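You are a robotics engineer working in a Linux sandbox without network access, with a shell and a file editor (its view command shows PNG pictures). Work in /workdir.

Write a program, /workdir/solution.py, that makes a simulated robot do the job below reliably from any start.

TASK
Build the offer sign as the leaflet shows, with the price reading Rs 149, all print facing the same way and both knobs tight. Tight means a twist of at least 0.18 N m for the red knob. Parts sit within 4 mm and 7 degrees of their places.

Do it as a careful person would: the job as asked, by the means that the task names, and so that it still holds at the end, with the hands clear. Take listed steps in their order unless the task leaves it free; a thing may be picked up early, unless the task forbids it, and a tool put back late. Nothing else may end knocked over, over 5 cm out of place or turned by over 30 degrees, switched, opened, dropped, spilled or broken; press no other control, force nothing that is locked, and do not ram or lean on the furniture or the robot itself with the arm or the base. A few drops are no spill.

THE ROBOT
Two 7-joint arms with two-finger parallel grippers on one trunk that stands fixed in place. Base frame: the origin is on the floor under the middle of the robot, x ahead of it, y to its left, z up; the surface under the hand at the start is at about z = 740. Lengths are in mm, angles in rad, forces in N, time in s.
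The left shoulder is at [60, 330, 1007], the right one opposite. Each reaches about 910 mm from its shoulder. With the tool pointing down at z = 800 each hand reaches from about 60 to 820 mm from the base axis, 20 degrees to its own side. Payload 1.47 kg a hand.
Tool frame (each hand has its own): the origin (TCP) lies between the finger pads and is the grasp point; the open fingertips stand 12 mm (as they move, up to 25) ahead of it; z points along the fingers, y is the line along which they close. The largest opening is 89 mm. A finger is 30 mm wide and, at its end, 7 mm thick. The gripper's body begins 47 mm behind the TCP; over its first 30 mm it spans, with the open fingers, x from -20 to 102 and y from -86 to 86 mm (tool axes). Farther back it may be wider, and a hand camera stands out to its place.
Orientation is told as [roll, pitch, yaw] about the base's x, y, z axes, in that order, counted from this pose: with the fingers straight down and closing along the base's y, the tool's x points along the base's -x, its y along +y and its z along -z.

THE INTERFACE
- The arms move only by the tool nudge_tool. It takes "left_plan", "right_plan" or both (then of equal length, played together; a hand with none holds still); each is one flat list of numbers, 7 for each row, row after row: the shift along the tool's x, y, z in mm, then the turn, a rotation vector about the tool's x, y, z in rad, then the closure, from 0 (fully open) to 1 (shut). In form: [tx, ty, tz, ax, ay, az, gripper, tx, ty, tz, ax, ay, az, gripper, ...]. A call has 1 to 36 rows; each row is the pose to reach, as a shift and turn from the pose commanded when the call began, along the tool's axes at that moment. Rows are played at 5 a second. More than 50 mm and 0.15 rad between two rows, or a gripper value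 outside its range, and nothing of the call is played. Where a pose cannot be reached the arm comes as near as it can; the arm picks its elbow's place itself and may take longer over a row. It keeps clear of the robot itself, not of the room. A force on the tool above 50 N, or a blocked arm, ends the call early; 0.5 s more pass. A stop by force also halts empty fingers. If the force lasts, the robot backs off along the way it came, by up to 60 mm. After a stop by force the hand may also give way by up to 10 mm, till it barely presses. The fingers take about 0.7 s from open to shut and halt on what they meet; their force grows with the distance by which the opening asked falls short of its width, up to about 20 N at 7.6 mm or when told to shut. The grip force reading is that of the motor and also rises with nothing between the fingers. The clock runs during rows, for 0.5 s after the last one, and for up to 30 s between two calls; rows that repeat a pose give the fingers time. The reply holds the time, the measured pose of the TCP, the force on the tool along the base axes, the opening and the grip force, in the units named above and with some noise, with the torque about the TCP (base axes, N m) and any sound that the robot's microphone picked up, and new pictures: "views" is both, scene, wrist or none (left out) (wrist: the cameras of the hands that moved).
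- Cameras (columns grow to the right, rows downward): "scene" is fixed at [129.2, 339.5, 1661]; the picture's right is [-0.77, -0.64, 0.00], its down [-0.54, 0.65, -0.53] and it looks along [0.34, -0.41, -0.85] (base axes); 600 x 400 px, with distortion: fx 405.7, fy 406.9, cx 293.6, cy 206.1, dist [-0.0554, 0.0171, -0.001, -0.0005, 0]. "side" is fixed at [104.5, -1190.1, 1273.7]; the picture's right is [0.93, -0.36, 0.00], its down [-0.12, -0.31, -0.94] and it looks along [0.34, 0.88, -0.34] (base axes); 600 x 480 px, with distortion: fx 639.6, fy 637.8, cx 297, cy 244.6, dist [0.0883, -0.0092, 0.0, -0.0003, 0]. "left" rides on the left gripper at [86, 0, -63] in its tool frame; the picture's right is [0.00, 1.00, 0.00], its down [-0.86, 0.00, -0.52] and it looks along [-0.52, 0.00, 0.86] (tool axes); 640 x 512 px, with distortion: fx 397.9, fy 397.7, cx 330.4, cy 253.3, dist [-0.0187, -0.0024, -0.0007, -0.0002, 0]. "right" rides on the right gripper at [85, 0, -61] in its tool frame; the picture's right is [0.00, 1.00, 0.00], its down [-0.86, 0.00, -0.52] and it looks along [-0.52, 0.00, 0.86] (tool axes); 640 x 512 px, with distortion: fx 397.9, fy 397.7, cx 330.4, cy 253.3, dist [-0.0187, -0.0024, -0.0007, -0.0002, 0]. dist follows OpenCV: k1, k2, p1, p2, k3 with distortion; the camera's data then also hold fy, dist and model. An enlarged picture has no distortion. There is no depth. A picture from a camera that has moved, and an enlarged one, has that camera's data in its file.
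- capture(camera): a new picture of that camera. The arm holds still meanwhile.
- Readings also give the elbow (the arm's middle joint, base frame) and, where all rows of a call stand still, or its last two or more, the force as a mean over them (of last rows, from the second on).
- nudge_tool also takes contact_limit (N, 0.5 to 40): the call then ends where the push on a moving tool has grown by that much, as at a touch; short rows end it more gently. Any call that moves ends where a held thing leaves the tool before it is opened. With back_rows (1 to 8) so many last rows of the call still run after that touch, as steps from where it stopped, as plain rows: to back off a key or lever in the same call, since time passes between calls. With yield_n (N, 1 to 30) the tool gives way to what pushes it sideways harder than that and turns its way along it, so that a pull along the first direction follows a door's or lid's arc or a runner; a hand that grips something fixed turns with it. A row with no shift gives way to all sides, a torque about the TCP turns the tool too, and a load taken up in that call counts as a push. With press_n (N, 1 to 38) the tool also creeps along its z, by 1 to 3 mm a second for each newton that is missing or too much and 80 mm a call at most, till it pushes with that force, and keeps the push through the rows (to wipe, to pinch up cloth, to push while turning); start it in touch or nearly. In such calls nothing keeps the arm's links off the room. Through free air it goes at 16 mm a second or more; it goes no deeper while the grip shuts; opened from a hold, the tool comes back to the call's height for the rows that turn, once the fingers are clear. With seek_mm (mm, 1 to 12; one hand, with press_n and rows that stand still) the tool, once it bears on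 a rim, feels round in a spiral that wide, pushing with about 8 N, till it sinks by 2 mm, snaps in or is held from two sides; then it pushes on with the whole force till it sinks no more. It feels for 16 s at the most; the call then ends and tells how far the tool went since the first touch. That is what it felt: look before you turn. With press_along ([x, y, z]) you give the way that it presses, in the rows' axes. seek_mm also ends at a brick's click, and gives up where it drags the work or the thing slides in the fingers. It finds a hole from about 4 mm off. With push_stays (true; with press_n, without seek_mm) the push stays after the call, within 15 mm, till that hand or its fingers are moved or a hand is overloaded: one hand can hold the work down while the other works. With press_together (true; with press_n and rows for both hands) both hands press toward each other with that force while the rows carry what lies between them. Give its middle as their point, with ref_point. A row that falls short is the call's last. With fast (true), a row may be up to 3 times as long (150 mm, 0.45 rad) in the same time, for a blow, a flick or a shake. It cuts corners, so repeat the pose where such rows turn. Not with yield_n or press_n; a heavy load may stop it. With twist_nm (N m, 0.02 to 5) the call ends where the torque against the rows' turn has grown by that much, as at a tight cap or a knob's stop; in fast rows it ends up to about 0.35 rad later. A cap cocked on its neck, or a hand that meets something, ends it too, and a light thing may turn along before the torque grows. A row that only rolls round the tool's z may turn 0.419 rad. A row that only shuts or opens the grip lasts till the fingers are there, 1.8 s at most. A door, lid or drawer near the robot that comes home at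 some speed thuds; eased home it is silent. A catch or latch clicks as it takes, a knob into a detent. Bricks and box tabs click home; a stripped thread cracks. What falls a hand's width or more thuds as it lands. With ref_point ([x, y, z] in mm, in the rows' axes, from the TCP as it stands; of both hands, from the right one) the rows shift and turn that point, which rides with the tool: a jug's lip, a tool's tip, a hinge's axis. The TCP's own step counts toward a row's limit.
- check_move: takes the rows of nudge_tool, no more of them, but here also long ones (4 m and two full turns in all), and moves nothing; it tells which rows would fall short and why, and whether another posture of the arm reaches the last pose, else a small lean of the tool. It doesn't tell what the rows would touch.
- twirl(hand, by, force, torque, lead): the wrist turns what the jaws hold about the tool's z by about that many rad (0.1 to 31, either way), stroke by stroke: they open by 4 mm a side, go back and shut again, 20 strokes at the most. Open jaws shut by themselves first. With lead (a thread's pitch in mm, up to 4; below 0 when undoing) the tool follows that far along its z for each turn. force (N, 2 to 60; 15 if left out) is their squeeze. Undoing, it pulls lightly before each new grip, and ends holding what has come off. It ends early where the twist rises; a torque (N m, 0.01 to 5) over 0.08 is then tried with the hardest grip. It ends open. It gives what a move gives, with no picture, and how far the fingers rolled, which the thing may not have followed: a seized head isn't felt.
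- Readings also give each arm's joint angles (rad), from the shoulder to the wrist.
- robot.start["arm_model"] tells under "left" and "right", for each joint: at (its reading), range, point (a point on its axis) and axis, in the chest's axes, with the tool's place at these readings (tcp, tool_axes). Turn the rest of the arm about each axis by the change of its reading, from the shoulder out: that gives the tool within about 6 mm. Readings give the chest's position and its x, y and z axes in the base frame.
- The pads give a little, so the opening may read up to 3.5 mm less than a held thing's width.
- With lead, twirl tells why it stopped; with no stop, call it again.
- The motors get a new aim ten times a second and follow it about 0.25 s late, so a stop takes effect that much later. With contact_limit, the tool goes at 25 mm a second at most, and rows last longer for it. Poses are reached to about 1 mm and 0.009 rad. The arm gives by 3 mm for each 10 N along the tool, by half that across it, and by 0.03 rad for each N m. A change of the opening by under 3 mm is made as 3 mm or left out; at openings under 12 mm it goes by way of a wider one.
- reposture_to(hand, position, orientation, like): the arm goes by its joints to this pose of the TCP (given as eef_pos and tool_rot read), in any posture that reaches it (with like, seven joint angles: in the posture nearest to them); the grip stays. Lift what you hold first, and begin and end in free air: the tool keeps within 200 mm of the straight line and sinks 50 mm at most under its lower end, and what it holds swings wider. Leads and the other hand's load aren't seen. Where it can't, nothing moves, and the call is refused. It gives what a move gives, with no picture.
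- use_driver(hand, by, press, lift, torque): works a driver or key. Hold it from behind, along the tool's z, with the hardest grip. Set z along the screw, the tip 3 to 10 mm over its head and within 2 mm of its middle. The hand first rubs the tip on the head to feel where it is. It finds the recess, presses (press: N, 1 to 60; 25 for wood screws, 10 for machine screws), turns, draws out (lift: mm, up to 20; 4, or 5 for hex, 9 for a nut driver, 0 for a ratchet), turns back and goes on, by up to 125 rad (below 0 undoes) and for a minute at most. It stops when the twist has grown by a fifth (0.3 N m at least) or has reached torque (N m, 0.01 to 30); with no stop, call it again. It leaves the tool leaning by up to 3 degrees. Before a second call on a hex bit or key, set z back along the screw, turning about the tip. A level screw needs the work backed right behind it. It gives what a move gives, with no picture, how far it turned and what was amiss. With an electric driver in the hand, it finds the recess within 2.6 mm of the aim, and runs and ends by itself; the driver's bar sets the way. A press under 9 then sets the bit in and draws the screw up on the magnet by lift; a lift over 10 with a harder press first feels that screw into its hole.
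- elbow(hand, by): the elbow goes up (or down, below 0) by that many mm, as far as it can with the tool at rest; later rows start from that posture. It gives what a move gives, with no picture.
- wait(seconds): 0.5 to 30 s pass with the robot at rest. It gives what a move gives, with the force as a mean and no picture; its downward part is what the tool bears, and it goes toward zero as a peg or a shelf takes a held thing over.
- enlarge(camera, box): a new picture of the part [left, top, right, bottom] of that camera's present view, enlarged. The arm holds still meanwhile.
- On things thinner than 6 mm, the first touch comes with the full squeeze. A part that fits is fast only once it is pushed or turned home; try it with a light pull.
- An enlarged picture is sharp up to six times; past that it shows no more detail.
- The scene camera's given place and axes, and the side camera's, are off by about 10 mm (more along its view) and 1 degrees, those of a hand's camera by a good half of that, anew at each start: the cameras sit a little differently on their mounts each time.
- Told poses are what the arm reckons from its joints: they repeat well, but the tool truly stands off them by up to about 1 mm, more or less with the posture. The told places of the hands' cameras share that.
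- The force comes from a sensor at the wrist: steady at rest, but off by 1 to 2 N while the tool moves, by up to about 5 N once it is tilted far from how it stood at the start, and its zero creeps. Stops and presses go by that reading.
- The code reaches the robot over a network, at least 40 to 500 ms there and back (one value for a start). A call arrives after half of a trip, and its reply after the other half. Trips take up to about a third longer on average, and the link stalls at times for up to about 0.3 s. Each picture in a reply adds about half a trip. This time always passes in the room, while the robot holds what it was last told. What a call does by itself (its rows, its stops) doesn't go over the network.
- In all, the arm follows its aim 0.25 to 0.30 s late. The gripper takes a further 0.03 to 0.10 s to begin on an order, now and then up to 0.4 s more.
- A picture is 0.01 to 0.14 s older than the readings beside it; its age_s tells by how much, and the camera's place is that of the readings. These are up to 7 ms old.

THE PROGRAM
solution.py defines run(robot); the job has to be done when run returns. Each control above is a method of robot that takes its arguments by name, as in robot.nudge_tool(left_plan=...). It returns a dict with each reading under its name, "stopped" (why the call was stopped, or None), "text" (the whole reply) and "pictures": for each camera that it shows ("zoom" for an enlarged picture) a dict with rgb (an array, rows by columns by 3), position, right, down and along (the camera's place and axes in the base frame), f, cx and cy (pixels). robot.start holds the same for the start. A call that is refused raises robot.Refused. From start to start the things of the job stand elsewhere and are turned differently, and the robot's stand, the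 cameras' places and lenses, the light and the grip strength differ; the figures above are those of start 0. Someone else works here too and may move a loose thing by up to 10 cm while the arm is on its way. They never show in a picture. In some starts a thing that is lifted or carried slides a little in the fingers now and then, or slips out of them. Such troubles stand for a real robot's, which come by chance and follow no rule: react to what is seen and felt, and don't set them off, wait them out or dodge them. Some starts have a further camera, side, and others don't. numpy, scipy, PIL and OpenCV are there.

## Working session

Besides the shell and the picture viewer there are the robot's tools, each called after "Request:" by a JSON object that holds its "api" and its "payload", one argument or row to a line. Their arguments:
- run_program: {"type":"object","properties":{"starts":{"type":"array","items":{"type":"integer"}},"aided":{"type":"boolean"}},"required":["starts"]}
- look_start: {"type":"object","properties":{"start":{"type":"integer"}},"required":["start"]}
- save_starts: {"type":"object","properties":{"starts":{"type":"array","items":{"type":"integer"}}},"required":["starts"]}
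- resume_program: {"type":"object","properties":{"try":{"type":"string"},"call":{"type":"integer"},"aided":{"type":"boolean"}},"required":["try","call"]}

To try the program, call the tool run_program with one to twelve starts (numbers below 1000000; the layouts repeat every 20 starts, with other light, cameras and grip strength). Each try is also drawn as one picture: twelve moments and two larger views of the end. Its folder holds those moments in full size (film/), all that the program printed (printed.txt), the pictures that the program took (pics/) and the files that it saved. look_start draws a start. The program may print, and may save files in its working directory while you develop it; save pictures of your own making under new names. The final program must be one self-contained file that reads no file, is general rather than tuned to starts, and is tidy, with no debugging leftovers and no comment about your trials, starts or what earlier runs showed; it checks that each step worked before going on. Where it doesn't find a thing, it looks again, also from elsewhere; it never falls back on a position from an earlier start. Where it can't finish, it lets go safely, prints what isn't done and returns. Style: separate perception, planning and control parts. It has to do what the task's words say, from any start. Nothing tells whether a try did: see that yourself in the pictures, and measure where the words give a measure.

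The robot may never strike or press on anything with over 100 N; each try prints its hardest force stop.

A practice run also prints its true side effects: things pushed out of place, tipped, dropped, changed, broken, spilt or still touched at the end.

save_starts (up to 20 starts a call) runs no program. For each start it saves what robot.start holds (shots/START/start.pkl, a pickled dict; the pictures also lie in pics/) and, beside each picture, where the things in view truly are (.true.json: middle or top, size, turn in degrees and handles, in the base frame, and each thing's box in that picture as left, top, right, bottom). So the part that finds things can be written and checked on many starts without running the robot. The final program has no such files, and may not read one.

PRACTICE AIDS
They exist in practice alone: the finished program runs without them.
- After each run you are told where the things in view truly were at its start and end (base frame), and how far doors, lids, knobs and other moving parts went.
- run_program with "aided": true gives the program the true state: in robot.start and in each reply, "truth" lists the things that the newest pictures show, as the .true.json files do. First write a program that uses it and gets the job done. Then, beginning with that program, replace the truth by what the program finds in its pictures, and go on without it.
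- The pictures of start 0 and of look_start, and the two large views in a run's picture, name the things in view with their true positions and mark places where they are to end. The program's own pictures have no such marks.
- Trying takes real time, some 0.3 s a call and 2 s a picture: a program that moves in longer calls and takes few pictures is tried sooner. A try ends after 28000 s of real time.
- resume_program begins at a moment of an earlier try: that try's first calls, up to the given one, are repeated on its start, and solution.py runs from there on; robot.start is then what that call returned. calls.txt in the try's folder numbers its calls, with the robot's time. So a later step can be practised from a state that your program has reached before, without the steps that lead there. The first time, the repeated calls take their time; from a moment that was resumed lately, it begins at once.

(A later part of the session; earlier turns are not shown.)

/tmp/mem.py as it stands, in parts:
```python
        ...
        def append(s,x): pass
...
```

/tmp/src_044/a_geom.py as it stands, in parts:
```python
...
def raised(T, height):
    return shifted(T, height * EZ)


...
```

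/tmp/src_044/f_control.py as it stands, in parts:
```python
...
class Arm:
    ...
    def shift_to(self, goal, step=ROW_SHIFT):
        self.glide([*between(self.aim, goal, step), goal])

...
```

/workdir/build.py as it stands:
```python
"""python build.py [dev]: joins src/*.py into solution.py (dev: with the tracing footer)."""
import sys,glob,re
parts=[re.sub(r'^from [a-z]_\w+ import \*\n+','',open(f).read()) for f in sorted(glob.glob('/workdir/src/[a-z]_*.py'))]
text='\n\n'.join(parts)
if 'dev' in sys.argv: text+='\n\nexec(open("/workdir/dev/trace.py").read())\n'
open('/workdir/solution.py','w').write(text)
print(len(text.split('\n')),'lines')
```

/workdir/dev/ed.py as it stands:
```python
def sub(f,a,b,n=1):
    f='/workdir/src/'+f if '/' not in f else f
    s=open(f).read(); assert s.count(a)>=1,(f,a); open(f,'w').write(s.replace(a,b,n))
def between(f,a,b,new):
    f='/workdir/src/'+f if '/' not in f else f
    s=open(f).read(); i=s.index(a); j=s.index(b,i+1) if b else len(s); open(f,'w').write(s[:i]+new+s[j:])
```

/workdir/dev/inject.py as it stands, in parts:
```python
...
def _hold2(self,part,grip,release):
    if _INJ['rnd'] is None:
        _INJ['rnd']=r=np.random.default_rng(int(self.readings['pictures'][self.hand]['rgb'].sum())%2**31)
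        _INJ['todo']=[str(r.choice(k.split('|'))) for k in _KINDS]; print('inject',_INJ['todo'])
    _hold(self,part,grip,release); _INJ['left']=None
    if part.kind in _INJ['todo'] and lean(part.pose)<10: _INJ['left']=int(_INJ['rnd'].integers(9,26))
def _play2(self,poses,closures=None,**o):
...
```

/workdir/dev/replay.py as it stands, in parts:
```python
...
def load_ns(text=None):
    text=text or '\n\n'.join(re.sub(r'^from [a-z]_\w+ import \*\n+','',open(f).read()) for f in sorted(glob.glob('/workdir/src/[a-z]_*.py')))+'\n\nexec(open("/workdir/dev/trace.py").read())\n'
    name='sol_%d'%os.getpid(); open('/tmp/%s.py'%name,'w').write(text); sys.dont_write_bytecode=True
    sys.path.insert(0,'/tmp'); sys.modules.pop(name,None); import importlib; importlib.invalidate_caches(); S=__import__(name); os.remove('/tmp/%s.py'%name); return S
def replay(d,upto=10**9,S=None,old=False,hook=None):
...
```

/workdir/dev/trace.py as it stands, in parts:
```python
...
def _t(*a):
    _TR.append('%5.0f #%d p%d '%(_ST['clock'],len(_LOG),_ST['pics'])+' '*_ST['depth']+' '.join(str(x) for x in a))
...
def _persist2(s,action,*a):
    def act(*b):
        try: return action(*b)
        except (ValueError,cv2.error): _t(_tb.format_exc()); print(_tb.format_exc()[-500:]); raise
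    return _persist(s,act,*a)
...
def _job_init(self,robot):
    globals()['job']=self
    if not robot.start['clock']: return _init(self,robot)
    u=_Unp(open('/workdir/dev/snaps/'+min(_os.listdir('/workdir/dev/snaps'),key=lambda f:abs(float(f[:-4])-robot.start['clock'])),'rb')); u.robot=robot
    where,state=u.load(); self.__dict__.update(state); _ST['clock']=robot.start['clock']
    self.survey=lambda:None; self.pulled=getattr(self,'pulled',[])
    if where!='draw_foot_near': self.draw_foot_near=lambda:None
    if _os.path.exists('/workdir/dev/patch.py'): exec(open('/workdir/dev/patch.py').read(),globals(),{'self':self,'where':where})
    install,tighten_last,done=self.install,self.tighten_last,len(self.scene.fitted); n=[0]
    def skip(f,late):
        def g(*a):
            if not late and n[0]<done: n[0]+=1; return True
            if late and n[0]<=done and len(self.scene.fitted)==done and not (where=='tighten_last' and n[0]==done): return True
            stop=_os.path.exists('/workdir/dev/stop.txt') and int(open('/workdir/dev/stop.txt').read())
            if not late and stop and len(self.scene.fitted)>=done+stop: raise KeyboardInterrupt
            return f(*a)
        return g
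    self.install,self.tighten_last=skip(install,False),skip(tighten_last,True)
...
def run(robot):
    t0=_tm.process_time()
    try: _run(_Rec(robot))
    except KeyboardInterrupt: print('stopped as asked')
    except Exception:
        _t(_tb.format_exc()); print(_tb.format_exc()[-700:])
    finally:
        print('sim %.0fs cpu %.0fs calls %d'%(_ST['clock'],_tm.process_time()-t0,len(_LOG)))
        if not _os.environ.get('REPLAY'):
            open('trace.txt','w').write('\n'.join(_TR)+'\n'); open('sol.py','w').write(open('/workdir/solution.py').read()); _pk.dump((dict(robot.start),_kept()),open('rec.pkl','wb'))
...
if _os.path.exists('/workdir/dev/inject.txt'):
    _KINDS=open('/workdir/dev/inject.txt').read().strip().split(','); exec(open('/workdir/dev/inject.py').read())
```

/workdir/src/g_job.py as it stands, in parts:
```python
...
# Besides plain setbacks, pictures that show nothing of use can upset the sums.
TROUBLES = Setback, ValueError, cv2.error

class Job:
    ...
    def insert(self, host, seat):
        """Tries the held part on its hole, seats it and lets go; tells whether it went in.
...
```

Request:
{"api": "run_program", "payload": {
  "starts": [220,221,222,223,224,225,226,227,228,229,230,231]
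}}

```text
start 220: the program ran to its end; ended at 180 s after 74 calls; force stops 0; side effects: sign post is still touched; picture: runs/050_start220/film.png
truly, at the start (base frame, mm): sign foot middle [439.0, -47.0, 757.0], turned -147.0 degrees; sign post middle [369.0, 179.0, 824.0], turned -88.0 degrees; sign post middle [439.0, 182.0, 824.0], turned -88.0 degrees; red price rail middle [536.0, 315.0, 761.0], turned -170.0 degrees; rupee price block middle [426.0, -318.0, 781.0], turned -89.0 degrees; one price block middle [499.0, -242.0, 781.0], turned -89.0 degrees; four price block middle [502.0, -386.0, 781.0], turned -89.0 degrees; nine price block middle [424.0, -243.0, 781.0], turned -89.0 degrees; black top rail middle [436.0, 252.0, 768.0], turned 2.0 degrees; offer poster middle [573.0, -313.0, 781.0], turned -89.0 degrees; red knob middle [368.0, -276.0, 754.0], turned 91.0 degrees; red knob middle [369.0, -356.0, 754.0], turned 91.0 degrees; five price block middle [501.0, -314.0, 781.0], turned -89.0 degrees; seven price block middle [427.0, -390.0, 781.0], turned -89.0 degrees; price block tray middle [466.0, -314.0, 752.0], turned -89.0 degrees; sign frame tray middle [435.0, 257.0, 754.0], turned -88.0 degrees
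truly, at the end (base frame, mm): sign foot middle [439.0, -47.0, 757.0], turned -147.0 degrees; sign post middle [369.0, 179.0, 824.0], turned -88.0 degrees; sign post middle [439.0, 182.0, 824.0], turned -84.0 degrees; red price rail middle [536.0, 315.0, 761.0], turned -170.0 degrees; rupee price block middle [426.0, -318.0, 781.0], turned -89.0 degrees; one price block middle [499.0, -242.0, 781.0], turned -89.0 degrees; four price block middle [502.0, -386.0, 781.0], turned -89.0 degrees; nine price block middle [424.0, -243.0, 781.0], turned -89.0 degrees; black top rail middle [436.0, 252.0, 768.0], turned 2.0 degrees; offer poster middle [573.0, -313.0, 781.0], turned -89.0 degrees; red knob middle [368.0, -276.0, 754.0], turned 91.0 degrees; red knob middle [369.0, -356.0, 754.0], turned 91.0 degrees; sign frame tray middle [435.0, 257.0, 754.0], turned -88.0 degrees; seven price block middle [427.0, -390.0, 781.0], turned -89.0 degrees; five price block middle [501.0, -314.0, 781.0], turned -89.0 degrees; price block tray middle [466.0, -314.0, 752.0], turned -89.0 degrees
.py", line 2389, in persist
    if action(*arguments) is not False:
       ~~~~~~^^^^^^^^^^^^
  File "<string>", line 49, in act
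  File "<string>", line 20, in w
  File "solution.py", line 2335, in install
    self.fetch(kind, host.pose @ seat)
    ~~~~~~~~~~^^^^^^^^^^^^^^^^^^^^^^^^
  File "solution.py", line 2321, in fetch
    self.pick(part, grasp)
    ~~~~~~~~~^^^^^^^^^^^^^
  File "<string>", line 20, in w
  File "solution.py", line 2076, in pick
    arm.hold(part, shifted(grip, (inverse(grasp.held)[1, 3] - grip[1, 3]) * EY), grasp.opening)
    ~~~~~~~~^^^^^^^^^^^^^^^^^^^^^^^^^^^^^^^^^^^^^^^^^^^^^^^^^^^^^^^^^^^^^^^^^^^^^^^^^^^^^^^^^^^
  File "<string>", line 6, in _hold2
KeyError: 'left'

sim 180s cpu 30s calls 74

start 221: the program ran to its end; ended at 281 s after 124 calls; force stops 0; side effects: sign post is still touched; picture: runs/050_start221/film.png
truly, at the start (base frame, mm): sign foot middle [686.0, -22.0, 757.0], turned -130.0 degrees; sign post middle [567.0, 193.0, 824.0], turned -91.0 degrees; sign post middle [637.0, 193.0, 824.0], turned -91.0 degrees; red price rail middle [659.0, 341.0, 763.0], turned 13.0 degrees; rupee price block middle [628.0, -305.0, 781.0], turned -91.0 degrees; one price block middle [704.0, -231.0, 781.0], turned -91.0 degrees; four price block middle [702.0, -375.0, 781.0], turned -91.0 degrees; nine price block middle [629.0, -230.0, 781.0], turned -91.0 degrees; black top rail middle [637.0, 263.0, 768.0], turned -1.0 degrees; offer poster middle [775.0, -304.0, 781.0], turned -91.0 degrees; red knob middle [572.0, -261.0, 754.0], turned 89.0 degrees; red knob middle [570.0, -341.0, 754.0], turned 89.0 degrees; sign frame tray middle [637.0, 268.0, 754.0], turned -91.0 degrees; seven price block middle [627.0, -377.0, 781.0], turned -91.0 degrees; five price block middle [703.0, -303.0, 781.0], turned -91.0 degrees; price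 block tray middle [668.0, -303.0, 752.0], turned -91.0 degrees
truly, at the end (base frame, mm): sign foot middle [610.0, -50.0, 757.0], turned -142.0 degrees; sign post middle [567.0, 193.0, 824.0], turned -91.0 degrees; sign post middle [637.0, 193.0, 824.0], turned -90.0 degrees; red price rail middle [659.0, 341.0, 763.0], turned 13.0 degrees; rupee price block middle [628.0, -305.0, 781.0], turned -91.0 degrees; one price block middle [704.0, -231.0, 781.0], turned -91.0 degrees; four price block middle [702.0, -375.0, 781.0], turned -91.0 degrees; nine price block middle [629.0, -230.0, 781.0], turned -91.0 degrees; black top rail middle [637.0, 263.0, 768.0], turned -1.0 degrees; offer poster middle [775.0, -304.0, 781.0], turned -91.0 degrees; red knob middle [572.0, -261.0, 754.0], turned 89.0 degrees; red knob middle [570.0, -341.0, 754.0], turned 89.0 degrees; sign frame tray middle [637.0, 268.0, 754.0], turned -91.0 degrees; yellow t-shirt middle [998.0, 360.0, 772.0], its own corners (two of the hem, then the upper outer ends) [[919.0, 355.0, 741.0], [991.0, 363.0, 741.0], [1047.0, 261.0, 741.0], [943.0, 437.0, 741.0]], the middle of its top edge [1082.0, 337.0, 745.0], 20% lying open; seven price block middle [627.0, -377.0, 781.0], turned -91.0 degrees; sign leaflet middle [987.0, -68.0, 873.0], turned -97.0 degrees
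.py", line 2389, in persist
    if action(*arguments) is not False:
       ~~~~~~^^^^^^^^^^^^
  File "<string>", line 49, in act
  File "<string>", line 20, in w
  File "solution.py", line 2335, in install
    self.fetch(kind, host.pose @ seat)
    ~~~~~~~~~~^^^^^^^^^^^^^^^^^^^^^^^^
  File "solution.py", line 2321, in fetch
    self.pick(part, grasp)
    ~~~~~~~~~^^^^^^^^^^^^^
  File "<string>", line 20, in w
  File "solution.py", line 2076, in pick
    arm.hold(part, shifted(grip, (inverse(grasp.held)[1, 3] - grip[1, 3]) * EY), grasp.opening)
    ~~~~~~~~^^^^^^^^^^^^^^^^^^^^^^^^^^^^^^^^^^^^^^^^^^^^^^^^^^^^^^^^^^^^^^^^^^^^^^^^^^^^^^^^^^^
  File "<string>", line 6, in _hold2
KeyError: 'left'

sim 281s cpu 60s calls 124

start 222: the program ran to its end; ended at 181 s after 75 calls; force stops 0; side effects: sign post is still touched; picture: runs/050_start222/film.png
truly, at the start (base frame, mm): sign foot middle [587.0, 49.0, 757.0], turned -87.0 degrees; sign post middle [500.0, 297.0, 824.0], turned -93.0 degrees; sign post middle [570.0, 294.0, 824.0], turned -93.0 degrees; red price rail middle [462.0, 291.0, 759.0], turned -94.0 degrees; rupee price block middle [502.0, -212.0, 781.0], turned -93.0 degrees; one price block middle [581.0, -141.0, 781.0], turned -93.0 degrees; four price block middle [596.0, -313.0, 779.0], turned 177.0 degrees; nine price block middle [506.0, -137.0, 781.0], turned -93.0 degrees; black top rail middle [689.0, 245.0, 764.0], turned -88.0 degrees; offer poster middle [651.0, -217.0, 781.0], turned -93.0 degrees; red knob middle [448.0, -166.0, 754.0], turned 87.0 degrees; red knob middle [443.0, -246.0, 754.0], turned 87.0 degrees; seven price block middle [498.0, -284.0, 781.0], turned -93.0 degrees; five price block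 middle [577.0, -213.0, 781.0], turned -93.0 degrees; price block tray middle [542.0, -211.0, 752.0], turned -93.0 degrees; sign frame tray middle [574.0, 369.0, 754.0], turned -93.0 degrees
truly, at the end (base frame, mm): sign foot middle [545.0, 48.0, 757.0], turned -56.0 degrees; sign post middle [500.0, 297.0, 824.0], turned -93.0 degrees; sign post middle [571.0, 294.0, 824.0], turned -95.0 degrees; red price rail middle [462.0, 291.0, 759.0], turned -94.0 degrees; rupee price block middle [502.0, -212.0, 781.0], turned -93.0 degrees; one price block middle [581.0, -141.0, 781.0], turned -93.0 degrees; four price block middle [596.0, -313.0, 779.0], turned 177.0 degrees; nine price block middle [506.0, -137.0, 781.0], turned -93.0 degrees; black top rail middle [689.0, 245.0, 764.0], turned -88.0 degrees; offer poster middle [651.0, -217.0, 781.0], turned -93.0 degrees; red knob middle [448.0, -166.0, 754.0], turned 87.0 degrees; red knob middle [443.0, -246.0, 754.0], turned 87.0 degrees; sign frame tray middle [574.0, 369.0, 754.0], turned -93.0 degrees; yellow t-shirt middle [898.0, 460.0, 772.0], its own corners (two of the hem, then the upper outer ends) [[819.0, 455.0, 741.0], [891.0, 463.0, 741.0], [947.0, 361.0, 741.0], [843.0, 537.0, 741.0]], the middle of its top edge [982.0, 437.0, 745.0], 20% lying open; seven price block middle [498.0, -284.0, 781.0], turned -93.0 degrees
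.py", line 2389, in persist
    if action(*arguments) is not False:
       ~~~~~~^^^^^^^^^^^^
  File "<string>", line 49, in act
  File "<string>", line 20, in w
  File "solution.py", line 2335, in install
    self.fetch(kind, host.pose @ seat)
    ~~~~~~~~~~^^^^^^^^^^^^^^^^^^^^^^^^
  File "solution.py", line 2321, in fetch
    self.pick(part, grasp)
    ~~~~~~~~~^^^^^^^^^^^^^
  File "<string>", line 20, in w
  File "solution.py", line 2076, in pick
    arm.hold(part, shifted(grip, (inverse(grasp.held)[1, 3] - grip[1, 3]) * EY), grasp.opening)
    ~~~~~~~~^^^^^^^^^^^^^^^^^^^^^^^^^^^^^^^^^^^^^^^^^^^^^^^^^^^^^^^^^^^^^^^^^^^^^^^^^^^^^^^^^^^
  File "<string>", line 6, in _hold2
KeyError: 'left'

sim 181s cpu 30s calls 75

start 223: the program ran to its end; ended at 177 s after 73 calls; force stops 0; side effects: sign post is still touched; picture: runs/050_start223/film.png
truly, at the start (base frame, mm): sign foot middle [552.0, -61.0, 757.0], turned -13.0 degrees; sign post middle [414.0, 249.0, 824.0], turned -110.0 degrees; sign post middle [480.0, 225.0, 824.0], turned -110.0 degrees; red price rail middle [528.0, 356.0, 763.0], turned -20.0 degrees; rupee price block middle [475.0, -268.0, 781.0], turned -90.0 degrees; one price block middle [550.0, -193.0, 781.0], turned -90.0 degrees; four price block middle [550.0, -337.0, 781.0], turned -90.0 degrees; nine price block middle [475.0, -193.0, 781.0], turned -90.0 degrees; black top rail middle [482.0, 273.0, 768.0], turned 164.0 degrees; offer poster middle [622.0, -265.0, 781.0], turned -90.0 degrees; red knob middle [418.0, -225.0, 754.0], turned 90.0 degrees; red knob middle [418.0, -305.0, 754.0], turned 90.0 degrees; seven price block middle [475.0, -340.0, 781.0], turned -90.0 degrees; five price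 block middle [550.0, -265.0, 781.0], turned -90.0 degrees; price block tray middle [515.0, -265.0, 752.0], turned -90.0 degrees; sign frame tray middle [506.0, 295.0, 754.0], turned -110.0 degrees
truly, at the end (base frame, mm): sign foot middle [504.0, -48.0, 757.0], turned -13.0 degrees; sign post middle [414.0, 249.0, 824.0], turned -110.0 degrees; sign post middle [480.0, 225.0, 824.0], turned -111.0 degrees; red price rail middle [528.0, 356.0, 763.0], turned -20.0 degrees; rupee price block middle [475.0, -268.0, 781.0], turned -90.0 degrees; one price block middle [550.0, -193.0, 781.0], turned -90.0 degrees; four price block middle [550.0, -337.0, 781.0], turned -90.0 degrees; nine price block middle [475.0, -193.0, 781.0], turned -90.0 degrees; black top rail middle [482.0, 273.0, 768.0], turned 164.0 degrees; offer poster middle [622.0, -265.0, 781.0], turned -90.0 degrees; red knob middle [418.0, -225.0, 754.0], turned 90.0 degrees; red knob middle [418.0, -305.0, 754.0], turned 90.0 degrees; sign frame tray middle [506.0, 295.0, 754.0], turned -110.0 degrees; seven price block middle [475.0, -340.0, 781.0], turned -90.0 degrees; yellow t-shirt middle [848.0, 410.0, 772.0], its own corners (two of the hem, then the upper outer ends) [[769.0, 405.0, 741.0], [841.0, 413.0, 741.0], [897.0, 311.0, 741.0], [793.0, 487.0, 741.0]], the middle of its top edge [932.0, 387.0, 745.0], 20% lying open; five price block middle [550.0, -265.0, 781.0], turned -90.0 degrees
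.py", line 2389, in persist
    if action(*arguments) is not False:
       ~~~~~~^^^^^^^^^^^^
  File "<string>", line 49, in act
  File "<string>", line 20, in w
  File "solution.py", line 2335, in install
    self.fetch(kind, host.pose @ seat)
    ~~~~~~~~~~^^^^^^^^^^^^^^^^^^^^^^^^
  File "solution.py", line 2321, in fetch
    self.pick(part, grasp)
    ~~~~~~~~~^^^^^^^^^^^^^
  File "<string>", line 20, in w
  File "solution.py", line 2076, in pick
    arm.hold(part, shifted(grip, (inverse(grasp.held)[1, 3] - grip[1, 3]) * EY), grasp.opening)
    ~~~~~~~~^^^^^^^^^^^^^^^^^^^^^^^^^^^^^^^^^^^^^^^^^^^^^^^^^^^^^^^^^^^^^^^^^^^^^^^^^^^^^^^^^^^
  File "<string>", line 6, in _hold2
KeyError: 'left'

sim 177s cpu 29s calls 73

start 224: the program ran to its end; ended at 176 s after 75 calls; force stops 0; side effects: sign post is still touched; picture: runs/050_start224/film.png
truly, at the start (base frame, mm): sign foot middle [610.0, -8.0, 757.0], turned 174.0 degrees; sign post middle [508.0, 265.0, 824.0], turned -91.0 degrees; sign post middle [578.0, 263.0, 824.0], turned -91.0 degrees; red price rail middle [543.0, 396.0, 763.0], turned 176.0 degrees; rupee price block middle [517.0, -222.0, 781.0], turned -86.0 degrees; one price block middle [587.0, -142.0, 781.0], turned -86.0 degrees; four price block middle [596.0, -286.0, 781.0], turned -86.0 degrees; nine price block middle [512.0, -147.0, 781.0], turned -86.0 degrees; black top rail middle [554.0, 469.0, 753.0], turned -5.0 degrees; offer poster middle [664.0, -209.0, 781.0], turned -86.0 degrees; red knob middle [458.0, -182.0, 754.0], turned 94.0 degrees; red knob middle [463.0, -262.0, 754.0], turned 94.0 degrees; seven price block middle [522.0, -294.0, 781.0], turned -86.0 degrees; five price block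 middle [592.0, -214.0, 781.0], turned -86.0 degrees; price block tray middle [557.0, -216.0, 752.0], turned -86.0 degrees; sign frame tray middle [579.0, 338.0, 754.0], turned -91.0 degrees
truly, at the end (base frame, mm): sign foot middle [548.0, 2.0, 757.0], turned 175.0 degrees; sign post middle [508.0, 265.0, 824.0], turned -91.0 degrees; sign post middle [578.0, 263.0, 824.0], turned -93.0 degrees; red price rail middle [543.0, 396.0, 763.0], turned 176.0 degrees; rupee price block middle [517.0, -222.0, 781.0], turned -86.0 degrees; one price block middle [587.0, -142.0, 781.0], turned -86.0 degrees; four price block middle [596.0, -286.0, 781.0], turned -86.0 degrees; nine price block middle [512.0, -147.0, 781.0], turned -86.0 degrees; black top rail middle [554.0, 469.0, 753.0], turned -5.0 degrees; offer poster middle [664.0, -209.0, 781.0], turned -86.0 degrees; red knob middle [458.0, -182.0, 754.0], turned 94.0 degrees; red knob middle [463.0, -262.0, 754.0], turned 94.0 degrees; sign frame tray middle [579.0, 338.0, 754.0], turned -91.0 degrees; yellow t-shirt middle [898.0, 459.0, 772.0], its own corners (two of the hem, then the upper outer ends) [[819.0, 455.0, 741.0], [891.0, 463.0, 741.0], [947.0, 361.0, 741.0], [843.0, 536.0, 741.0]], the middle of its top edge [982.0, 436.0, 745.0], 20% lying open; seven price block middle [522.0, -294.0, 781.0], turned -86.0 degrees; sign leaflet middle [936.0, 67.0, 873.0], turned -108.0 degrees
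.py", line 2389, in persist
    if action(*arguments) is not False:
       ~~~~~~^^^^^^^^^^^^
  File "<string>", line 49, in act
  File "<string>", line 20, in w
  File "solution.py", line 2335, in install
    self.fetch(kind, host.pose @ seat)
    ~~~~~~~~~~^^^^^^^^^^^^^^^^^^^^^^^^
  File "solution.py", line 2321, in fetch
    self.pick(part, grasp)
    ~~~~~~~~~^^^^^^^^^^^^^
  File "<string>", line 20, in w
  File "solution.py", line 2076, in pick
    arm.hold(part, shifted(grip, (inverse(grasp.held)[1, 3] - grip[1, 3]) * EY), grasp.opening)
    ~~~~~~~~^^^^^^^^^^^^^^^^^^^^^^^^^^^^^^^^^^^^^^^^^^^^^^^^^^^^^^^^^^^^^^^^^^^^^^^^^^^^^^^^^^^
  File "<string>", line 6, in _hold2
KeyError: 'left'

sim 176s cpu 29s calls 75

start 225: the program ran to its end; ended at 128 s after 57 calls; force stops 0; side effects: sign post is still touched; picture: runs/050_start225/film.png
truly, at the start (base frame, mm): sign foot middle [416.0, -34.0, 757.0], turned 86.0 degrees; sign post middle [363.0, 196.0, 824.0], turned -103.0 degrees; sign post middle [431.0, 181.0, 824.0], turned -103.0 degrees; red price rail middle [508.0, 295.0, 763.0], turned 168.0 degrees; rupee price block middle [451.0, -309.0, 781.0], turned -96.0 degrees; one price block middle [534.0, -243.0, 781.0], turned -96.0 degrees; four price block middle [495.0, -484.0, 750.0], turned 158.0 degrees; nine price block middle [459.0, -235.0, 781.0], turned -96.0 degrees; black top rail middle [447.0, 249.0, 768.0], turned -13.0 degrees; offer poster middle [599.0, -323.0, 781.0], turned -96.0 degrees; red knob middle [399.0, -260.0, 754.0], turned 84.0 degrees; red knob middle [390.0, -339.0, 754.0], turned 84.0 degrees; sign frame tray middle [448.0, 254.0, 754.0], turned -103.0 degrees; seven price block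 middle [443.0, -381.0, 781.0], turned -96.0 degrees; five price block middle [526.0, -315.0, 781.0], turned -96.0 degrees; price block tray middle [491.0, -311.0, 752.0], turned -96.0 degrees
truly, at the end (base frame, mm): sign foot middle [416.0, -34.0, 757.0], turned 86.0 degrees; sign post middle [363.0, 196.0, 824.0], turned -103.0 degrees; sign post middle [431.0, 180.0, 824.0], turned -105.0 degrees; red price rail middle [508.0, 295.0, 763.0], turned 168.0 degrees; rupee price block middle [451.0, -309.0, 781.0], turned -96.0 degrees; one price block middle [534.0, -243.0, 781.0], turned -96.0 degrees; four price block middle [495.0, -484.0, 750.0], turned 158.0 degrees; nine price block middle [459.0, -235.0, 781.0], turned -96.0 degrees; black top rail middle [447.0, 249.0, 768.0], turned -13.0 degrees; offer poster middle [599.0, -323.0, 781.0], turned -96.0 degrees; red knob middle [399.0, -260.0, 754.0], turned 84.0 degrees; red knob middle [390.0, -339.0, 754.0], turned 84.0 degrees; sign frame tray middle [448.0, 254.0, 754.0], turned -103.0 degrees; seven price block middle [443.0, -381.0, 781.0], turned -96.0 degrees; five price block middle [526.0, -315.0, 781.0], turned -96.0 degrees; price block tray middle [491.0, -311.0, 752.0], turned -96.0 degrees
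.py", line 2389, in persist
    if action(*arguments) is not False:
       ~~~~~~^^^^^^^^^^^^
  File "<string>", line 49, in act
  File "<string>", line 20, in w
  File "solution.py", line 2335, in install
    self.fetch(kind, host.pose @ seat)
    ~~~~~~~~~~^^^^^^^^^^^^^^^^^^^^^^^^
  File "solution.py", line 2321, in fetch
    self.pick(part, grasp)
    ~~~~~~~~~^^^^^^^^^^^^^
  File "<string>", line 20, in w
  File "solution.py", line 2076, in pick
    arm.hold(part, shifted(grip, (inverse(grasp.held)[1, 3] - grip[1, 3]) * EY), grasp.opening)
    ~~~~~~~~^^^^^^^^^^^^^^^^^^^^^^^^^^^^^^^^^^^^^^^^^^^^^^^^^^^^^^^^^^^^^^^^^^^^^^^^^^^^^^^^^^^
  File "<string>", line 6, in _hold2
KeyError: 'left'

sim 128s cpu 27s calls 57

start 226: the program ran to its end; ended at 263 s after 125 calls; force stops 0; side effects: sign post is still touched; picture: runs/050_start226/film.png
truly, at the start (base frame, mm): sign foot middle [674.0, -15.0, 757.0], turned 175.0 degrees; sign post middle [605.0, 220.0, 824.0], turned -92.0 degrees; sign post middle [675.0, 217.0, 824.0], turned -92.0 degrees; red price rail middle [660.0, 383.0, 762.0], turned -171.0 degrees; rupee price block middle [614.0, -256.0, 781.0], turned -96.0 degrees; one price block middle [696.0, -188.0, 781.0], turned -96.0 degrees; four price block middle [746.0, -425.0, 750.0], turned 141.0 degrees; nine price block middle [622.0, -181.0, 781.0], turned -96.0 degrees; black top rail middle [523.0, 189.0, 758.0], turned 104.0 degrees; offer poster middle [761.0, -267.0, 781.0], turned -96.0 degrees; red knob middle [562.0, -207.0, 754.0], turned 84.0 degrees; red knob middle [554.0, -287.0, 754.0], turned 84.0 degrees; seven price block middle [607.0, -327.0, 781.0], turned -96.0 degrees; five price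 block middle [689.0, -260.0, 781.0], turned -96.0 degrees; price block tray middle [654.0, -257.0, 752.0], turned -96.0 degrees; sign frame tray middle [678.0, 292.0, 754.0], turned -92.0 degrees
truly, at the end (base frame, mm): sign foot middle [604.0, -9.0, 757.0], turned 180.0 degrees; sign post middle [605.0, 220.0, 824.0], turned -92.0 degrees; sign post middle [675.0, 217.0, 824.0], turned -92.0 degrees; red price rail middle [660.0, 383.0, 762.0], turned -171.0 degrees; rupee price block middle [614.0, -256.0, 781.0], turned -96.0 degrees; one price block middle [696.0, -188.0, 781.0], turned -96.0 degrees; four price block middle [746.0, -425.0, 750.0], turned 141.0 degrees; nine price block middle [622.0, -181.0, 781.0], turned -96.0 degrees; black top rail middle [523.0, 189.0, 758.0], turned 104.0 degrees; offer poster middle [761.0, -267.0, 781.0], turned -96.0 degrees; red knob middle [562.0, -207.0, 754.0], turned 84.0 degrees; red knob middle [554.0, -287.0, 754.0], turned 84.0 degrees; sign frame tray middle [678.0, 292.0, 754.0], turned -92.0 degrees; sign leaflet middle [1013.0, 67.0, 873.0], turned -91.0 degrees; yellow t-shirt middle [998.0, 410.0, 772.0], its own corners (two of the hem, then the upper outer ends) [[919.0, 405.0, 741.0], [991.0, 413.0, 741.0], [1047.0, 311.0, 741.0], [943.0, 487.0, 741.0]], the middle of its top edge [1082.0, 387.0, 745.0], 20% lying open; seven price block middle [607.0, -327.0, 781.0], turned -96.0 degrees
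.py", line 2389, in persist
    if action(*arguments) is not False:
       ~~~~~~^^^^^^^^^^^^
  File "<string>", line 49, in act
  File "<string>", line 20, in w
  File "solution.py", line 2335, in install
    self.fetch(kind, host.pose @ seat)
    ~~~~~~~~~~^^^^^^^^^^^^^^^^^^^^^^^^
  File "solution.py", line 2321, in fetch
    self.pick(part, grasp)
    ~~~~~~~~~^^^^^^^^^^^^^
  File "<string>", line 20, in w
  File "solution.py", line 2076, in pick
    arm.hold(part, shifted(grip, (inverse(grasp.held)[1, 3] - grip[1, 3]) * EY), grasp.opening)
    ~~~~~~~~^^^^^^^^^^^^^^^^^^^^^^^^^^^^^^^^^^^^^^^^^^^^^^^^^^^^^^^^^^^^^^^^^^^^^^^^^^^^^^^^^^^
  File "<string>", line 6, in _hold2
KeyError: 'left'

sim 263s cpu 35s calls 125

start 227: the program ran to its end; ended at 195 s after 78 calls; force stops 0; side effects: sign post is still touched; picture: runs/050_start227/film.png
truly, at the start (base frame, mm): sign foot middle [593.0, -29.0, 757.0], turned -13.0 degrees; sign post middle [478.0, 223.0, 824.0], turned -94.0 degrees; sign post middle [548.0, 219.0, 824.0], turned -94.0 degrees; red price rail middle [550.0, 414.0, 754.0], turned 176.0 degrees; rupee price block middle [536.0, -265.0, 781.0], turned -100.0 degrees; one price block middle [623.0, -204.0, 781.0], turned -100.0 degrees; four price block middle [598.0, -346.0, 781.0], turned -100.0 degrees; nine price block middle [549.0, -191.0, 781.0], turned -100.0 degrees; black top rail middle [553.0, 288.0, 768.0], turned -4.0 degrees; offer poster middle [682.0, -288.0, 781.0], turned -100.0 degrees; red knob middle [488.0, -213.0, 754.0], turned 80.0 degrees; red knob middle [474.0, -292.0, 754.0], turned 80.0 degrees; seven price block middle [524.0, -336.0, 781.0], turned -100.0 degrees; sign frame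 tray middle [553.0, 293.0, 754.0], turned -94.0 degrees; five price block middle [611.0, -275.0, 781.0], turned -100.0 degrees; price block tray middle [576.0, -269.0, 752.0], turned -100.0 degrees
truly, at the end (base frame, mm): sign foot middle [540.0, -1.0, 757.0], turned -2.0 degrees; sign post middle [478.0, 223.0, 824.0], turned -94.0 degrees; sign post middle [548.0, 220.0, 824.0], turned -95.0 degrees; red price rail middle [550.0, 414.0, 754.0], turned 176.0 degrees; rupee price block middle [536.0, -265.0, 781.0], turned -100.0 degrees; one price block middle [623.0, -204.0, 781.0], turned -100.0 degrees; four price block middle [598.0, -346.0, 781.0], turned -100.0 degrees; nine price block middle [549.0, -191.0, 781.0], turned -100.0 degrees; black top rail middle [553.0, 288.0, 768.0], turned -4.0 degrees; offer poster middle [682.0, -288.0, 781.0], turned -100.0 degrees; red knob middle [488.0, -213.0, 754.0], turned 80.0 degrees; red knob middle [474.0, -292.0, 754.0], turned 80.0 degrees; sign frame tray middle [553.0, 293.0, 754.0], turned -94.0 degrees; seven price block middle [524.0, -336.0, 781.0], turned -100.0 degrees; yellow t-shirt middle [898.0, 410.0, 772.0], its own corners (two of the hem, then the upper outer ends) [[819.0, 405.0, 741.0], [891.0, 413.0, 741.0], [947.0, 311.0, 741.0], [843.0, 487.0, 741.0]], the middle of its top edge [982.0, 387.0, 745.0], 20% lying open
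.py", line 2389, in persist
    if action(*arguments) is not False:
       ~~~~~~^^^^^^^^^^^^
  File "<string>", line 49, in act
  File "<string>", line 20, in w
  File "solution.py", line 2335, in install
    self.fetch(kind, host.pose @ seat)
    ~~~~~~~~~~^^^^^^^^^^^^^^^^^^^^^^^^
  File "solution.py", line 2321, in fetch
    self.pick(part, grasp)
    ~~~~~~~~~^^^^^^^^^^^^^
  File "<string>", line 20, in w
  File "solution.py", line 2076, in pick
    arm.hold(part, shifted(grip, (inverse(grasp.held)[1, 3] - grip[1, 3]) * EY), grasp.opening)
    ~~~~~~~~^^^^^^^^^^^^^^^^^^^^^^^^^^^^^^^^^^^^^^^^^^^^^^^^^^^^^^^^^^^^^^^^^^^^^^^^^^^^^^^^^^^
  File "<string>", line 6, in _hold2
KeyError: 'left'

sim 195s cpu 31s calls 78

start 228: the program ran to its end; ended at 246 s after 110 calls; force stops 0; side effects: sign post is still touched; picture: runs/050_start228/film.png
truly, at the start (base frame, mm): sign foot middle [533.0, 43.0, 757.0], turned -17.0 degrees; sign post middle [445.0, 270.0, 824.0], turned -90.0 degrees; sign post middle [515.0, 270.0, 824.0], turned -90.0 degrees; red price rail middle [451.0, 425.0, 763.0], turned -155.0 degrees; rupee price block middle [477.0, -211.0, 781.0], turned -87.0 degrees; one price block middle [549.0, -133.0, 781.0], turned -87.0 degrees; four price block middle [612.0, -335.0, 773.0], turned -18.0 degrees; nine price block middle [474.0, -137.0, 781.0], turned -87.0 degrees; black top rail middle [515.0, 340.0, 768.0], turned 0.0 degrees; offer poster middle [624.0, -202.0, 781.0], turned -87.0 degrees; red knob middle [418.0, -171.0, 754.0], turned 93.0 degrees; red knob middle [422.0, -251.0, 754.0], turned 93.0 degrees; five price block middle [552.0, -205.0, 781.0], turned -87.0 degrees; seven price block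 middle [480.0, -283.0, 781.0], turned -87.0 degrees; price block tray middle [517.0, -207.0, 752.0], turned -87.0 degrees; sign frame tray middle [515.0, 345.0, 754.0], turned -90.0 degrees
truly, at the end (base frame, mm): sign foot middle [504.0, 49.0, 757.0], turned -19.0 degrees; sign post middle [445.0, 270.0, 824.0], turned -90.0 degrees; sign post middle [515.0, 269.0, 824.0], turned -90.0 degrees; red price rail middle [451.0, 425.0, 763.0], turned -155.0 degrees; rupee price block middle [477.0, -211.0, 781.0], turned -87.0 degrees; one price block middle [549.0, -133.0, 781.0], turned -87.0 degrees; four price block middle [612.0, -335.0, 773.0], turned -18.0 degrees; nine price block middle [474.0, -137.0, 781.0], turned -87.0 degrees; black top rail middle [515.0, 340.0, 768.0], turned 0.0 degrees; offer poster middle [624.0, -202.0, 781.0], turned -87.0 degrees; red knob middle [418.0, -171.0, 754.0], turned 93.0 degrees; red knob middle [422.0, -251.0, 754.0], turned 93.0 degrees; sign frame tray middle [515.0, 345.0, 754.0], turned -90.0 degrees; seven price block middle [480.0, -283.0, 781.0], turned -87.0 degrees; sign leaflet middle [804.0, -3.0, 873.0], turned -85.0 degrees; yellow t-shirt middle [848.0, 460.0, 772.0], its own corners (two of the hem, then the upper outer ends) [[769.0, 455.0, 741.0], [841.0, 463.0, 741.0], [897.0, 361.0, 741.0], [793.0, 537.0, 741.0]], the middle of its top edge [932.0, 437.0, 745.0], 20% lying open
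.py", line 2389, in persist
    if action(*arguments) is not False:
       ~~~~~~^^^^^^^^^^^^
  File "<string>", line 49, in act
  File "<string>", line 20, in w
  File "solution.py", line 2335, in install
    self.fetch(kind, host.pose @ seat)
    ~~~~~~~~~~^^^^^^^^^^^^^^^^^^^^^^^^
  File "solution.py", line 2321, in fetch
    self.pick(part, grasp)
    ~~~~~~~~~^^^^^^^^^^^^^
  File "<string>", line 20, in w
  File "solution.py", line 2076, in pick
    arm.hold(part, shifted(grip, (inverse(grasp.held)[1, 3] - grip[1, 3]) * EY), grasp.opening)
    ~~~~~~~~^^^^^^^^^^^^^^^^^^^^^^^^^^^^^^^^^^^^^^^^^^^^^^^^^^^^^^^^^^^^^^^^^^^^^^^^^^^^^^^^^^^
  File "<string>", line 6, in _hold2
KeyError: 'left'

sim 246s cpu 33s calls 110

start 229: the program ran to its end; ended at 194 s after 80 calls; force stops 0; side effects: sign post is still touched; picture: runs/050_start229/film.png
truly, at the start (base frame, mm): sign foot middle [486.0, -98.0, 757.0], turned 155.0 degrees; sign post middle [462.0, 115.0, 824.0], turned -79.0 degrees; sign post middle [531.0, 129.0, 824.0], turned -79.0 degrees; red price rail middle [518.0, 257.0, 763.0], turned 7.0 degrees; rupee price block middle [470.0, -369.0, 781.0], turned -94.0 degrees; one price block middle [551.0, -300.0, 781.0], turned -94.0 degrees; four price block middle [539.0, -443.0, 781.0], turned -94.0 degrees; nine price block middle [476.0, -294.0, 781.0], turned -94.0 degrees; black top rail middle [517.0, 198.0, 768.0], turned 11.0 degrees; offer poster middle [617.0, -377.0, 781.0], turned -94.0 degrees; red knob middle [416.0, -321.0, 754.0], turned 86.0 degrees; red knob middle [410.0, -401.0, 754.0], turned 86.0 degrees; seven price block middle [464.0, -440.0, 781.0], turned -94.0 degrees; sign frame tray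 middle [516.0, 203.0, 754.0], turned -79.0 degrees; five price block middle [545.0, -371.0, 781.0], turned -94.0 degrees; price block tray middle [510.0, -369.0, 752.0], turned -94.0 degrees
truly, at the end (base frame, mm): sign foot middle [477.0, -68.0, 757.0], turned 171.0 degrees; sign post middle [462.0, 116.0, 824.0], turned -79.0 degrees; sign post middle [531.0, 129.0, 824.0], turned -79.0 degrees; red price rail middle [518.0, 257.0, 763.0], turned 7.0 degrees; rupee price block middle [470.0, -369.0, 781.0], turned -94.0 degrees; one price block middle [551.0, -300.0, 781.0], turned -94.0 degrees; four price block middle [539.0, -443.0, 781.0], turned -94.0 degrees; nine price block middle [476.0, -294.0, 781.0], turned -94.0 degrees; black top rail middle [517.0, 198.0, 768.0], turned 11.0 degrees; offer poster middle [617.0, -377.0, 781.0], turned -94.0 degrees; red knob middle [416.0, -321.0, 754.0], turned 86.0 degrees; red knob middle [410.0, -401.0, 754.0], turned 86.0 degrees; sign frame tray middle [516.0, 203.0, 754.0], turned -79.0 degrees; yellow t-shirt middle [848.0, 309.0, 772.0], its own corners (two of the hem, then the upper outer ends) [[769.0, 305.0, 741.0], [841.0, 313.0, 741.0], [897.0, 211.0, 741.0], [793.0, 386.0, 741.0]], the middle of its top edge [932.0, 286.0, 745.0], 20% lying open
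py", line 2389, in persist
    if action(*arguments) is not False:
       ~~~~~~^^^^^^^^^^^^
  File "<string>", line 49, in act
  File "<string>", line 20, in w
  File "solution.py", line 2335, in install
    self.fetch(kind, host.pose @ seat)
    ~~~~~~~~~~^^^^^^^^^^^^^^^^^^^^^^^^
  File "solution.py", line 2321, in fetch
    self.pick(part, grasp)
    ~~~~~~~~~^^^^^^^^^^^^^
  File "<string>", line 20, in w
  File "solution.py", line 2076, in pick
    arm.hold(part, shifted(grip, (inverse(grasp.held)[1, 3] - grip[1, 3]) * EY), grasp.opening)
    ~~~~~~~~^^^^^^^^^^^^^^^^^^^^^^^^^^^^^^^^^^^^^^^^^^^^^^^^^^^^^^^^^^^^^^^^^^^^^^^^^^^^^^^^^^^
  File "<string>", line 6, in _hold2
KeyError: 'right'

sim 194s cpu 31s calls 80

start 230: the program ran to its end; ended at 133 s after 57 calls; force stops 0; side effects: sign post is still touched; picture: runs/050_start230/film.png
truly, at the start (base frame, mm): sign foot middle [509.0, -53.0, 757.0], turned 33.0 degrees; sign post middle [386.0, 163.0, 824.0], turned -90.0 degrees; sign post middle [456.0, 162.0, 824.0], turned -90.0 degrees; red price rail middle [443.0, 344.0, 761.0], turned -3.0 degrees; rupee price block middle [443.0, -311.0, 781.0], turned -91.0 degrees; one price block middle [520.0, -238.0, 781.0], turned -91.0 degrees; four price block middle [552.0, -473.0, 750.0], turned -163.0 degrees; nine price block middle [445.0, -236.0, 781.0], turned -91.0 degrees; black top rail middle [427.0, 258.0, 768.0], turned 179.0 degrees; offer poster middle [590.0, -311.0, 781.0], turned -91.0 degrees; red knob middle [387.0, -267.0, 754.0], turned 89.0 degrees; red knob middle [385.0, -347.0, 754.0], turned 89.0 degrees; sign frame tray middle [457.0, 237.0, 754.0], turned -90.0 degrees; five price block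 middle [518.0, -310.0, 781.0], turned -91.0 degrees; seven price block middle [442.0, -383.0, 781.0], turned -91.0 degrees; price block tray middle [483.0, -309.0, 752.0], turned -91.0 degrees
truly, at the end (base frame, mm): sign foot middle [509.0, -53.0, 757.0], turned 33.0 degrees; sign post middle [386.0, 163.0, 824.0], turned -90.0 degrees; sign post middle [456.0, 162.0, 824.0], turned -92.0 degrees; red price rail middle [443.0, 344.0, 761.0], turned -3.0 degrees; rupee price block middle [443.0, -311.0, 781.0], turned -91.0 degrees; one price block middle [520.0, -238.0, 781.0], turned -91.0 degrees; four price block middle [552.0, -473.0, 750.0], turned -163.0 degrees; nine price block middle [445.0, -236.0, 781.0], turned -91.0 degrees; black top rail middle [427.0, 258.0, 768.0], turned 179.0 degrees; offer poster middle [590.0, -311.0, 781.0], turned -91.0 degrees; red knob middle [387.0, -267.0, 754.0], turned 89.0 degrees; red knob middle [385.0, -347.0, 754.0], turned 89.0 degrees; sign frame tray middle [457.0, 237.0, 754.0], turned -90.0 degrees; seven price block middle [442.0, -383.0, 781.0], turned -91.0 degrees; five price block middle [518.0, -310.0, 781.0], turned -91.0 degrees; yellow t-shirt middle [798.0, 360.0, 772.0], its own corners (two of the hem, then the upper outer ends) [[719.0, 355.0, 741.0], [791.0, 363.0, 741.0], [847.0, 261.0, 741.0], [743.0, 437.0, 741.0]], the middle of its top edge [882.0, 337.0, 745.0], 20% lying open
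.py", line 2389, in persist
    if action(*arguments) is not False:
       ~~~~~~^^^^^^^^^^^^
  File "<string>", line 49, in act
  File "<string>", line 20, in w
  File "solution.py", line 2335, in install
    self.fetch(kind, host.pose @ seat)
    ~~~~~~~~~~^^^^^^^^^^^^^^^^^^^^^^^^
  File "solution.py", line 2321, in fetch
    self.pick(part, grasp)
    ~~~~~~~~~^^^^^^^^^^^^^
  File "<string>", line 20, in w
  File "solution.py", line 2076, in pick
    arm.hold(part, shifted(grip, (inverse(grasp.held)[1, 3] - grip[1, 3]) * EY), grasp.opening)
    ~~~~~~~~^^^^^^^^^^^^^^^^^^^^^^^^^^^^^^^^^^^^^^^^^^^^^^^^^^^^^^^^^^^^^^^^^^^^^^^^^^^^^^^^^^^
  File "<string>", line 6, in _hold2
KeyError: 'left'

sim 133s cpu 30s calls 57

start 231: the program ran to its end; ended at 173 s after 78 calls; force stops 0; side effects: sign post is still touched; picture: runs/050_start231/film.png
truly, at the start (base frame, mm): sign foot middle [532.0, 83.0, 757.0], turned -16.0 degrees; sign post middle [426.0, 347.0, 824.0], turned -106.0 degrees; sign post middle [493.0, 328.0, 824.0], turned -106.0 degrees; red price rail middle [583.0, 475.0, 763.0], turned -178.0 degrees; rupee price block middle [491.0, -157.0, 781.0], turned -97.0 degrees; one price block middle [575.0, -92.0, 781.0], turned -97.0 degrees; four price block middle [557.0, -234.0, 781.0], turned -97.0 degrees; nine price block middle [501.0, -82.0, 781.0], turned -97.0 degrees; black top rail middle [512.0, 395.0, 768.0], turned -16.0 degrees; offer poster middle [638.0, -172.0, 781.0], turned -97.0 degrees; red knob middle [440.0, -107.0, 754.0], turned 83.0 degrees; red knob middle [430.0, -186.0, 754.0], turned 83.0 degrees; sign frame tray middle [513.0, 400.0, 754.0], turned -106.0 degrees; seven price block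 middle [482.0, -228.0, 781.0], turned -97.0 degrees; five price block middle [566.0, -163.0, 781.0], turned -97.0 degrees; price block tray middle [531.0, -159.0, 752.0], turned -97.0 degrees
truly, at the end (base frame, mm): sign foot middle [514.0, 80.0, 757.0], turned -22.0 degrees; sign post middle [426.0, 347.0, 824.0], turned -106.0 degrees; sign post middle [493.0, 328.0, 824.0], turned -106.0 degrees; red price rail middle [583.0, 475.0, 763.0], turned -178.0 degrees; rupee price block middle [491.0, -157.0, 781.0], turned -97.0 degrees; one price block middle [575.0, -92.0, 781.0], turned -97.0 degrees; four price block middle [557.0, -234.0, 781.0], turned -97.0 degrees; nine price block middle [501.0, -82.0, 781.0], turned -97.0 degrees; black top rail middle [512.0, 395.0, 768.0], turned -16.0 degrees; offer poster middle [638.0, -172.0, 781.0], turned -97.0 degrees; red knob middle [440.0, -107.0, 754.0], turned 83.0 degrees; red knob middle [430.0, -186.0, 754.0], turned 83.0 degrees; sign frame tray middle [513.0, 400.0, 754.0], turned -106.0 degrees; seven price block middle [482.0, -228.0, 781.0], turned -97.0 degrees
.py", line 2389, in persist
    if action(*arguments) is not False:
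       ~~~~~~^^^^^^^^^^^^
  File "<string>", line 49, in act
  File "<string>", line 20, in w
  File "solution.py", line 2335, in install
    self.fetch(kind, host.pose @ seat)
    ~~~~~~~~~~^^^^^^^^^^^^^^^^^^^^^^^^
  File "solution.py", line 2321, in fetch
    self.pick(part, grasp)
    ~~~~~~~~~^^^^^^^^^^^^^
  File "<string>", line 20, in w
  File "solution.py", line 2076, in pick
    arm.hold(part, shifted(grip, (inverse(grasp.held)[1, 3] - grip[1, 3]) * EY), grasp.opening)
    ~~~~~~~~^^^^^^^^^^^^^^^^^^^^^^^^^^^^^^^^^^^^^^^^^^^^^^^^^^^^^^^^^^^^^^^^^^^^^^^^^^^^^^^^^^^
  File "<string>", line 6, in _hold2
KeyError: 'left'

sim 173s cpu 30s calls 78
```

```bash
cd /workdir && python - <<'E'
import sys; sys.path.insert(0,'dev')
from ed import *
sub('dev/inject.py',"int(self.readings['pictures'][self.hand]['rgb'].sum())%2**31","int(abs(self.camera.error).sum()*1e6)%2**31")
sub('src/g_job.py',"TROUBLES = Setback, ValueError, cv2.error","TROUBLES = Setback, ValueError, LookupError, cv2.error")
sub('dev/trace.py',"except (ValueError,cv2.error): _t(_tb.format_exc()); print(_tb.format_exc()[-500:]); raise","except (ValueError,LookupError,cv2.error): _t(_tb.format_exc()); print(_tb.format_exc()[-120:]); raise")
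sub('dev/trace.py',"print(_tb.format_exc()[-700:])","print(_tb.format_exc()[-200:])")
E
cat > /tmp/t1.py <<'E'
import sys; sys.path.insert(0,'/workdir/dev')
from replay import *
S=replay('050_start230'); print(S._INJ, S._TR[-2:])
# exercise the injection with a stand-in robot
arm=S.job.arm; calls=[]
class R:
    Refused=KeyError
    def nudge_tool(s,**k): calls.append(len(list(k.values())[0])//7); return {'text':'','stopped':None}
arm.robot=R()
try:
    for h in (18,60,120): arm.shift_to(S.raised(arm.aim,h),4)
except S.Setback as e: print('setback',e)
print(calls,S._INJ)
E
OMP_NUM_THREADS=1 python /tmp/t1.py; python build.py dev
```

```text
inject ['post', 'top rail', 'Rs']
{'left': 6, 'rnd': Generator(PCG64) at 0x7F29B77FBAE0, 'todo': ['post', 'top rail', 'Rs']} ['  132 #56 p13   = wrench [0.1, 0.0, 0.0, 0.01, 0.02, 0.01] at [456.3, 163.0, 871.8] w40.3', '  133 #57 p13   = set_fingers 0 -> 12.2 27.9N']
133s DROP post@[456.7, 163.0, 824.0] y-1 l0
setback the left arm stopped: the held thing left the tool
[6, 4, 1] {'left': None, 'rnd': Generator(PCG64) at 0x7F29B77FBAE0, 'todo': ['top rail', 'Rs']}
2419 lines
```

```bash
cd /workdir && sed -i 's/integers(9,26)/integers(12,28)/' dev/inject.py && python build.py dev
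```

```text
2419 lines
```

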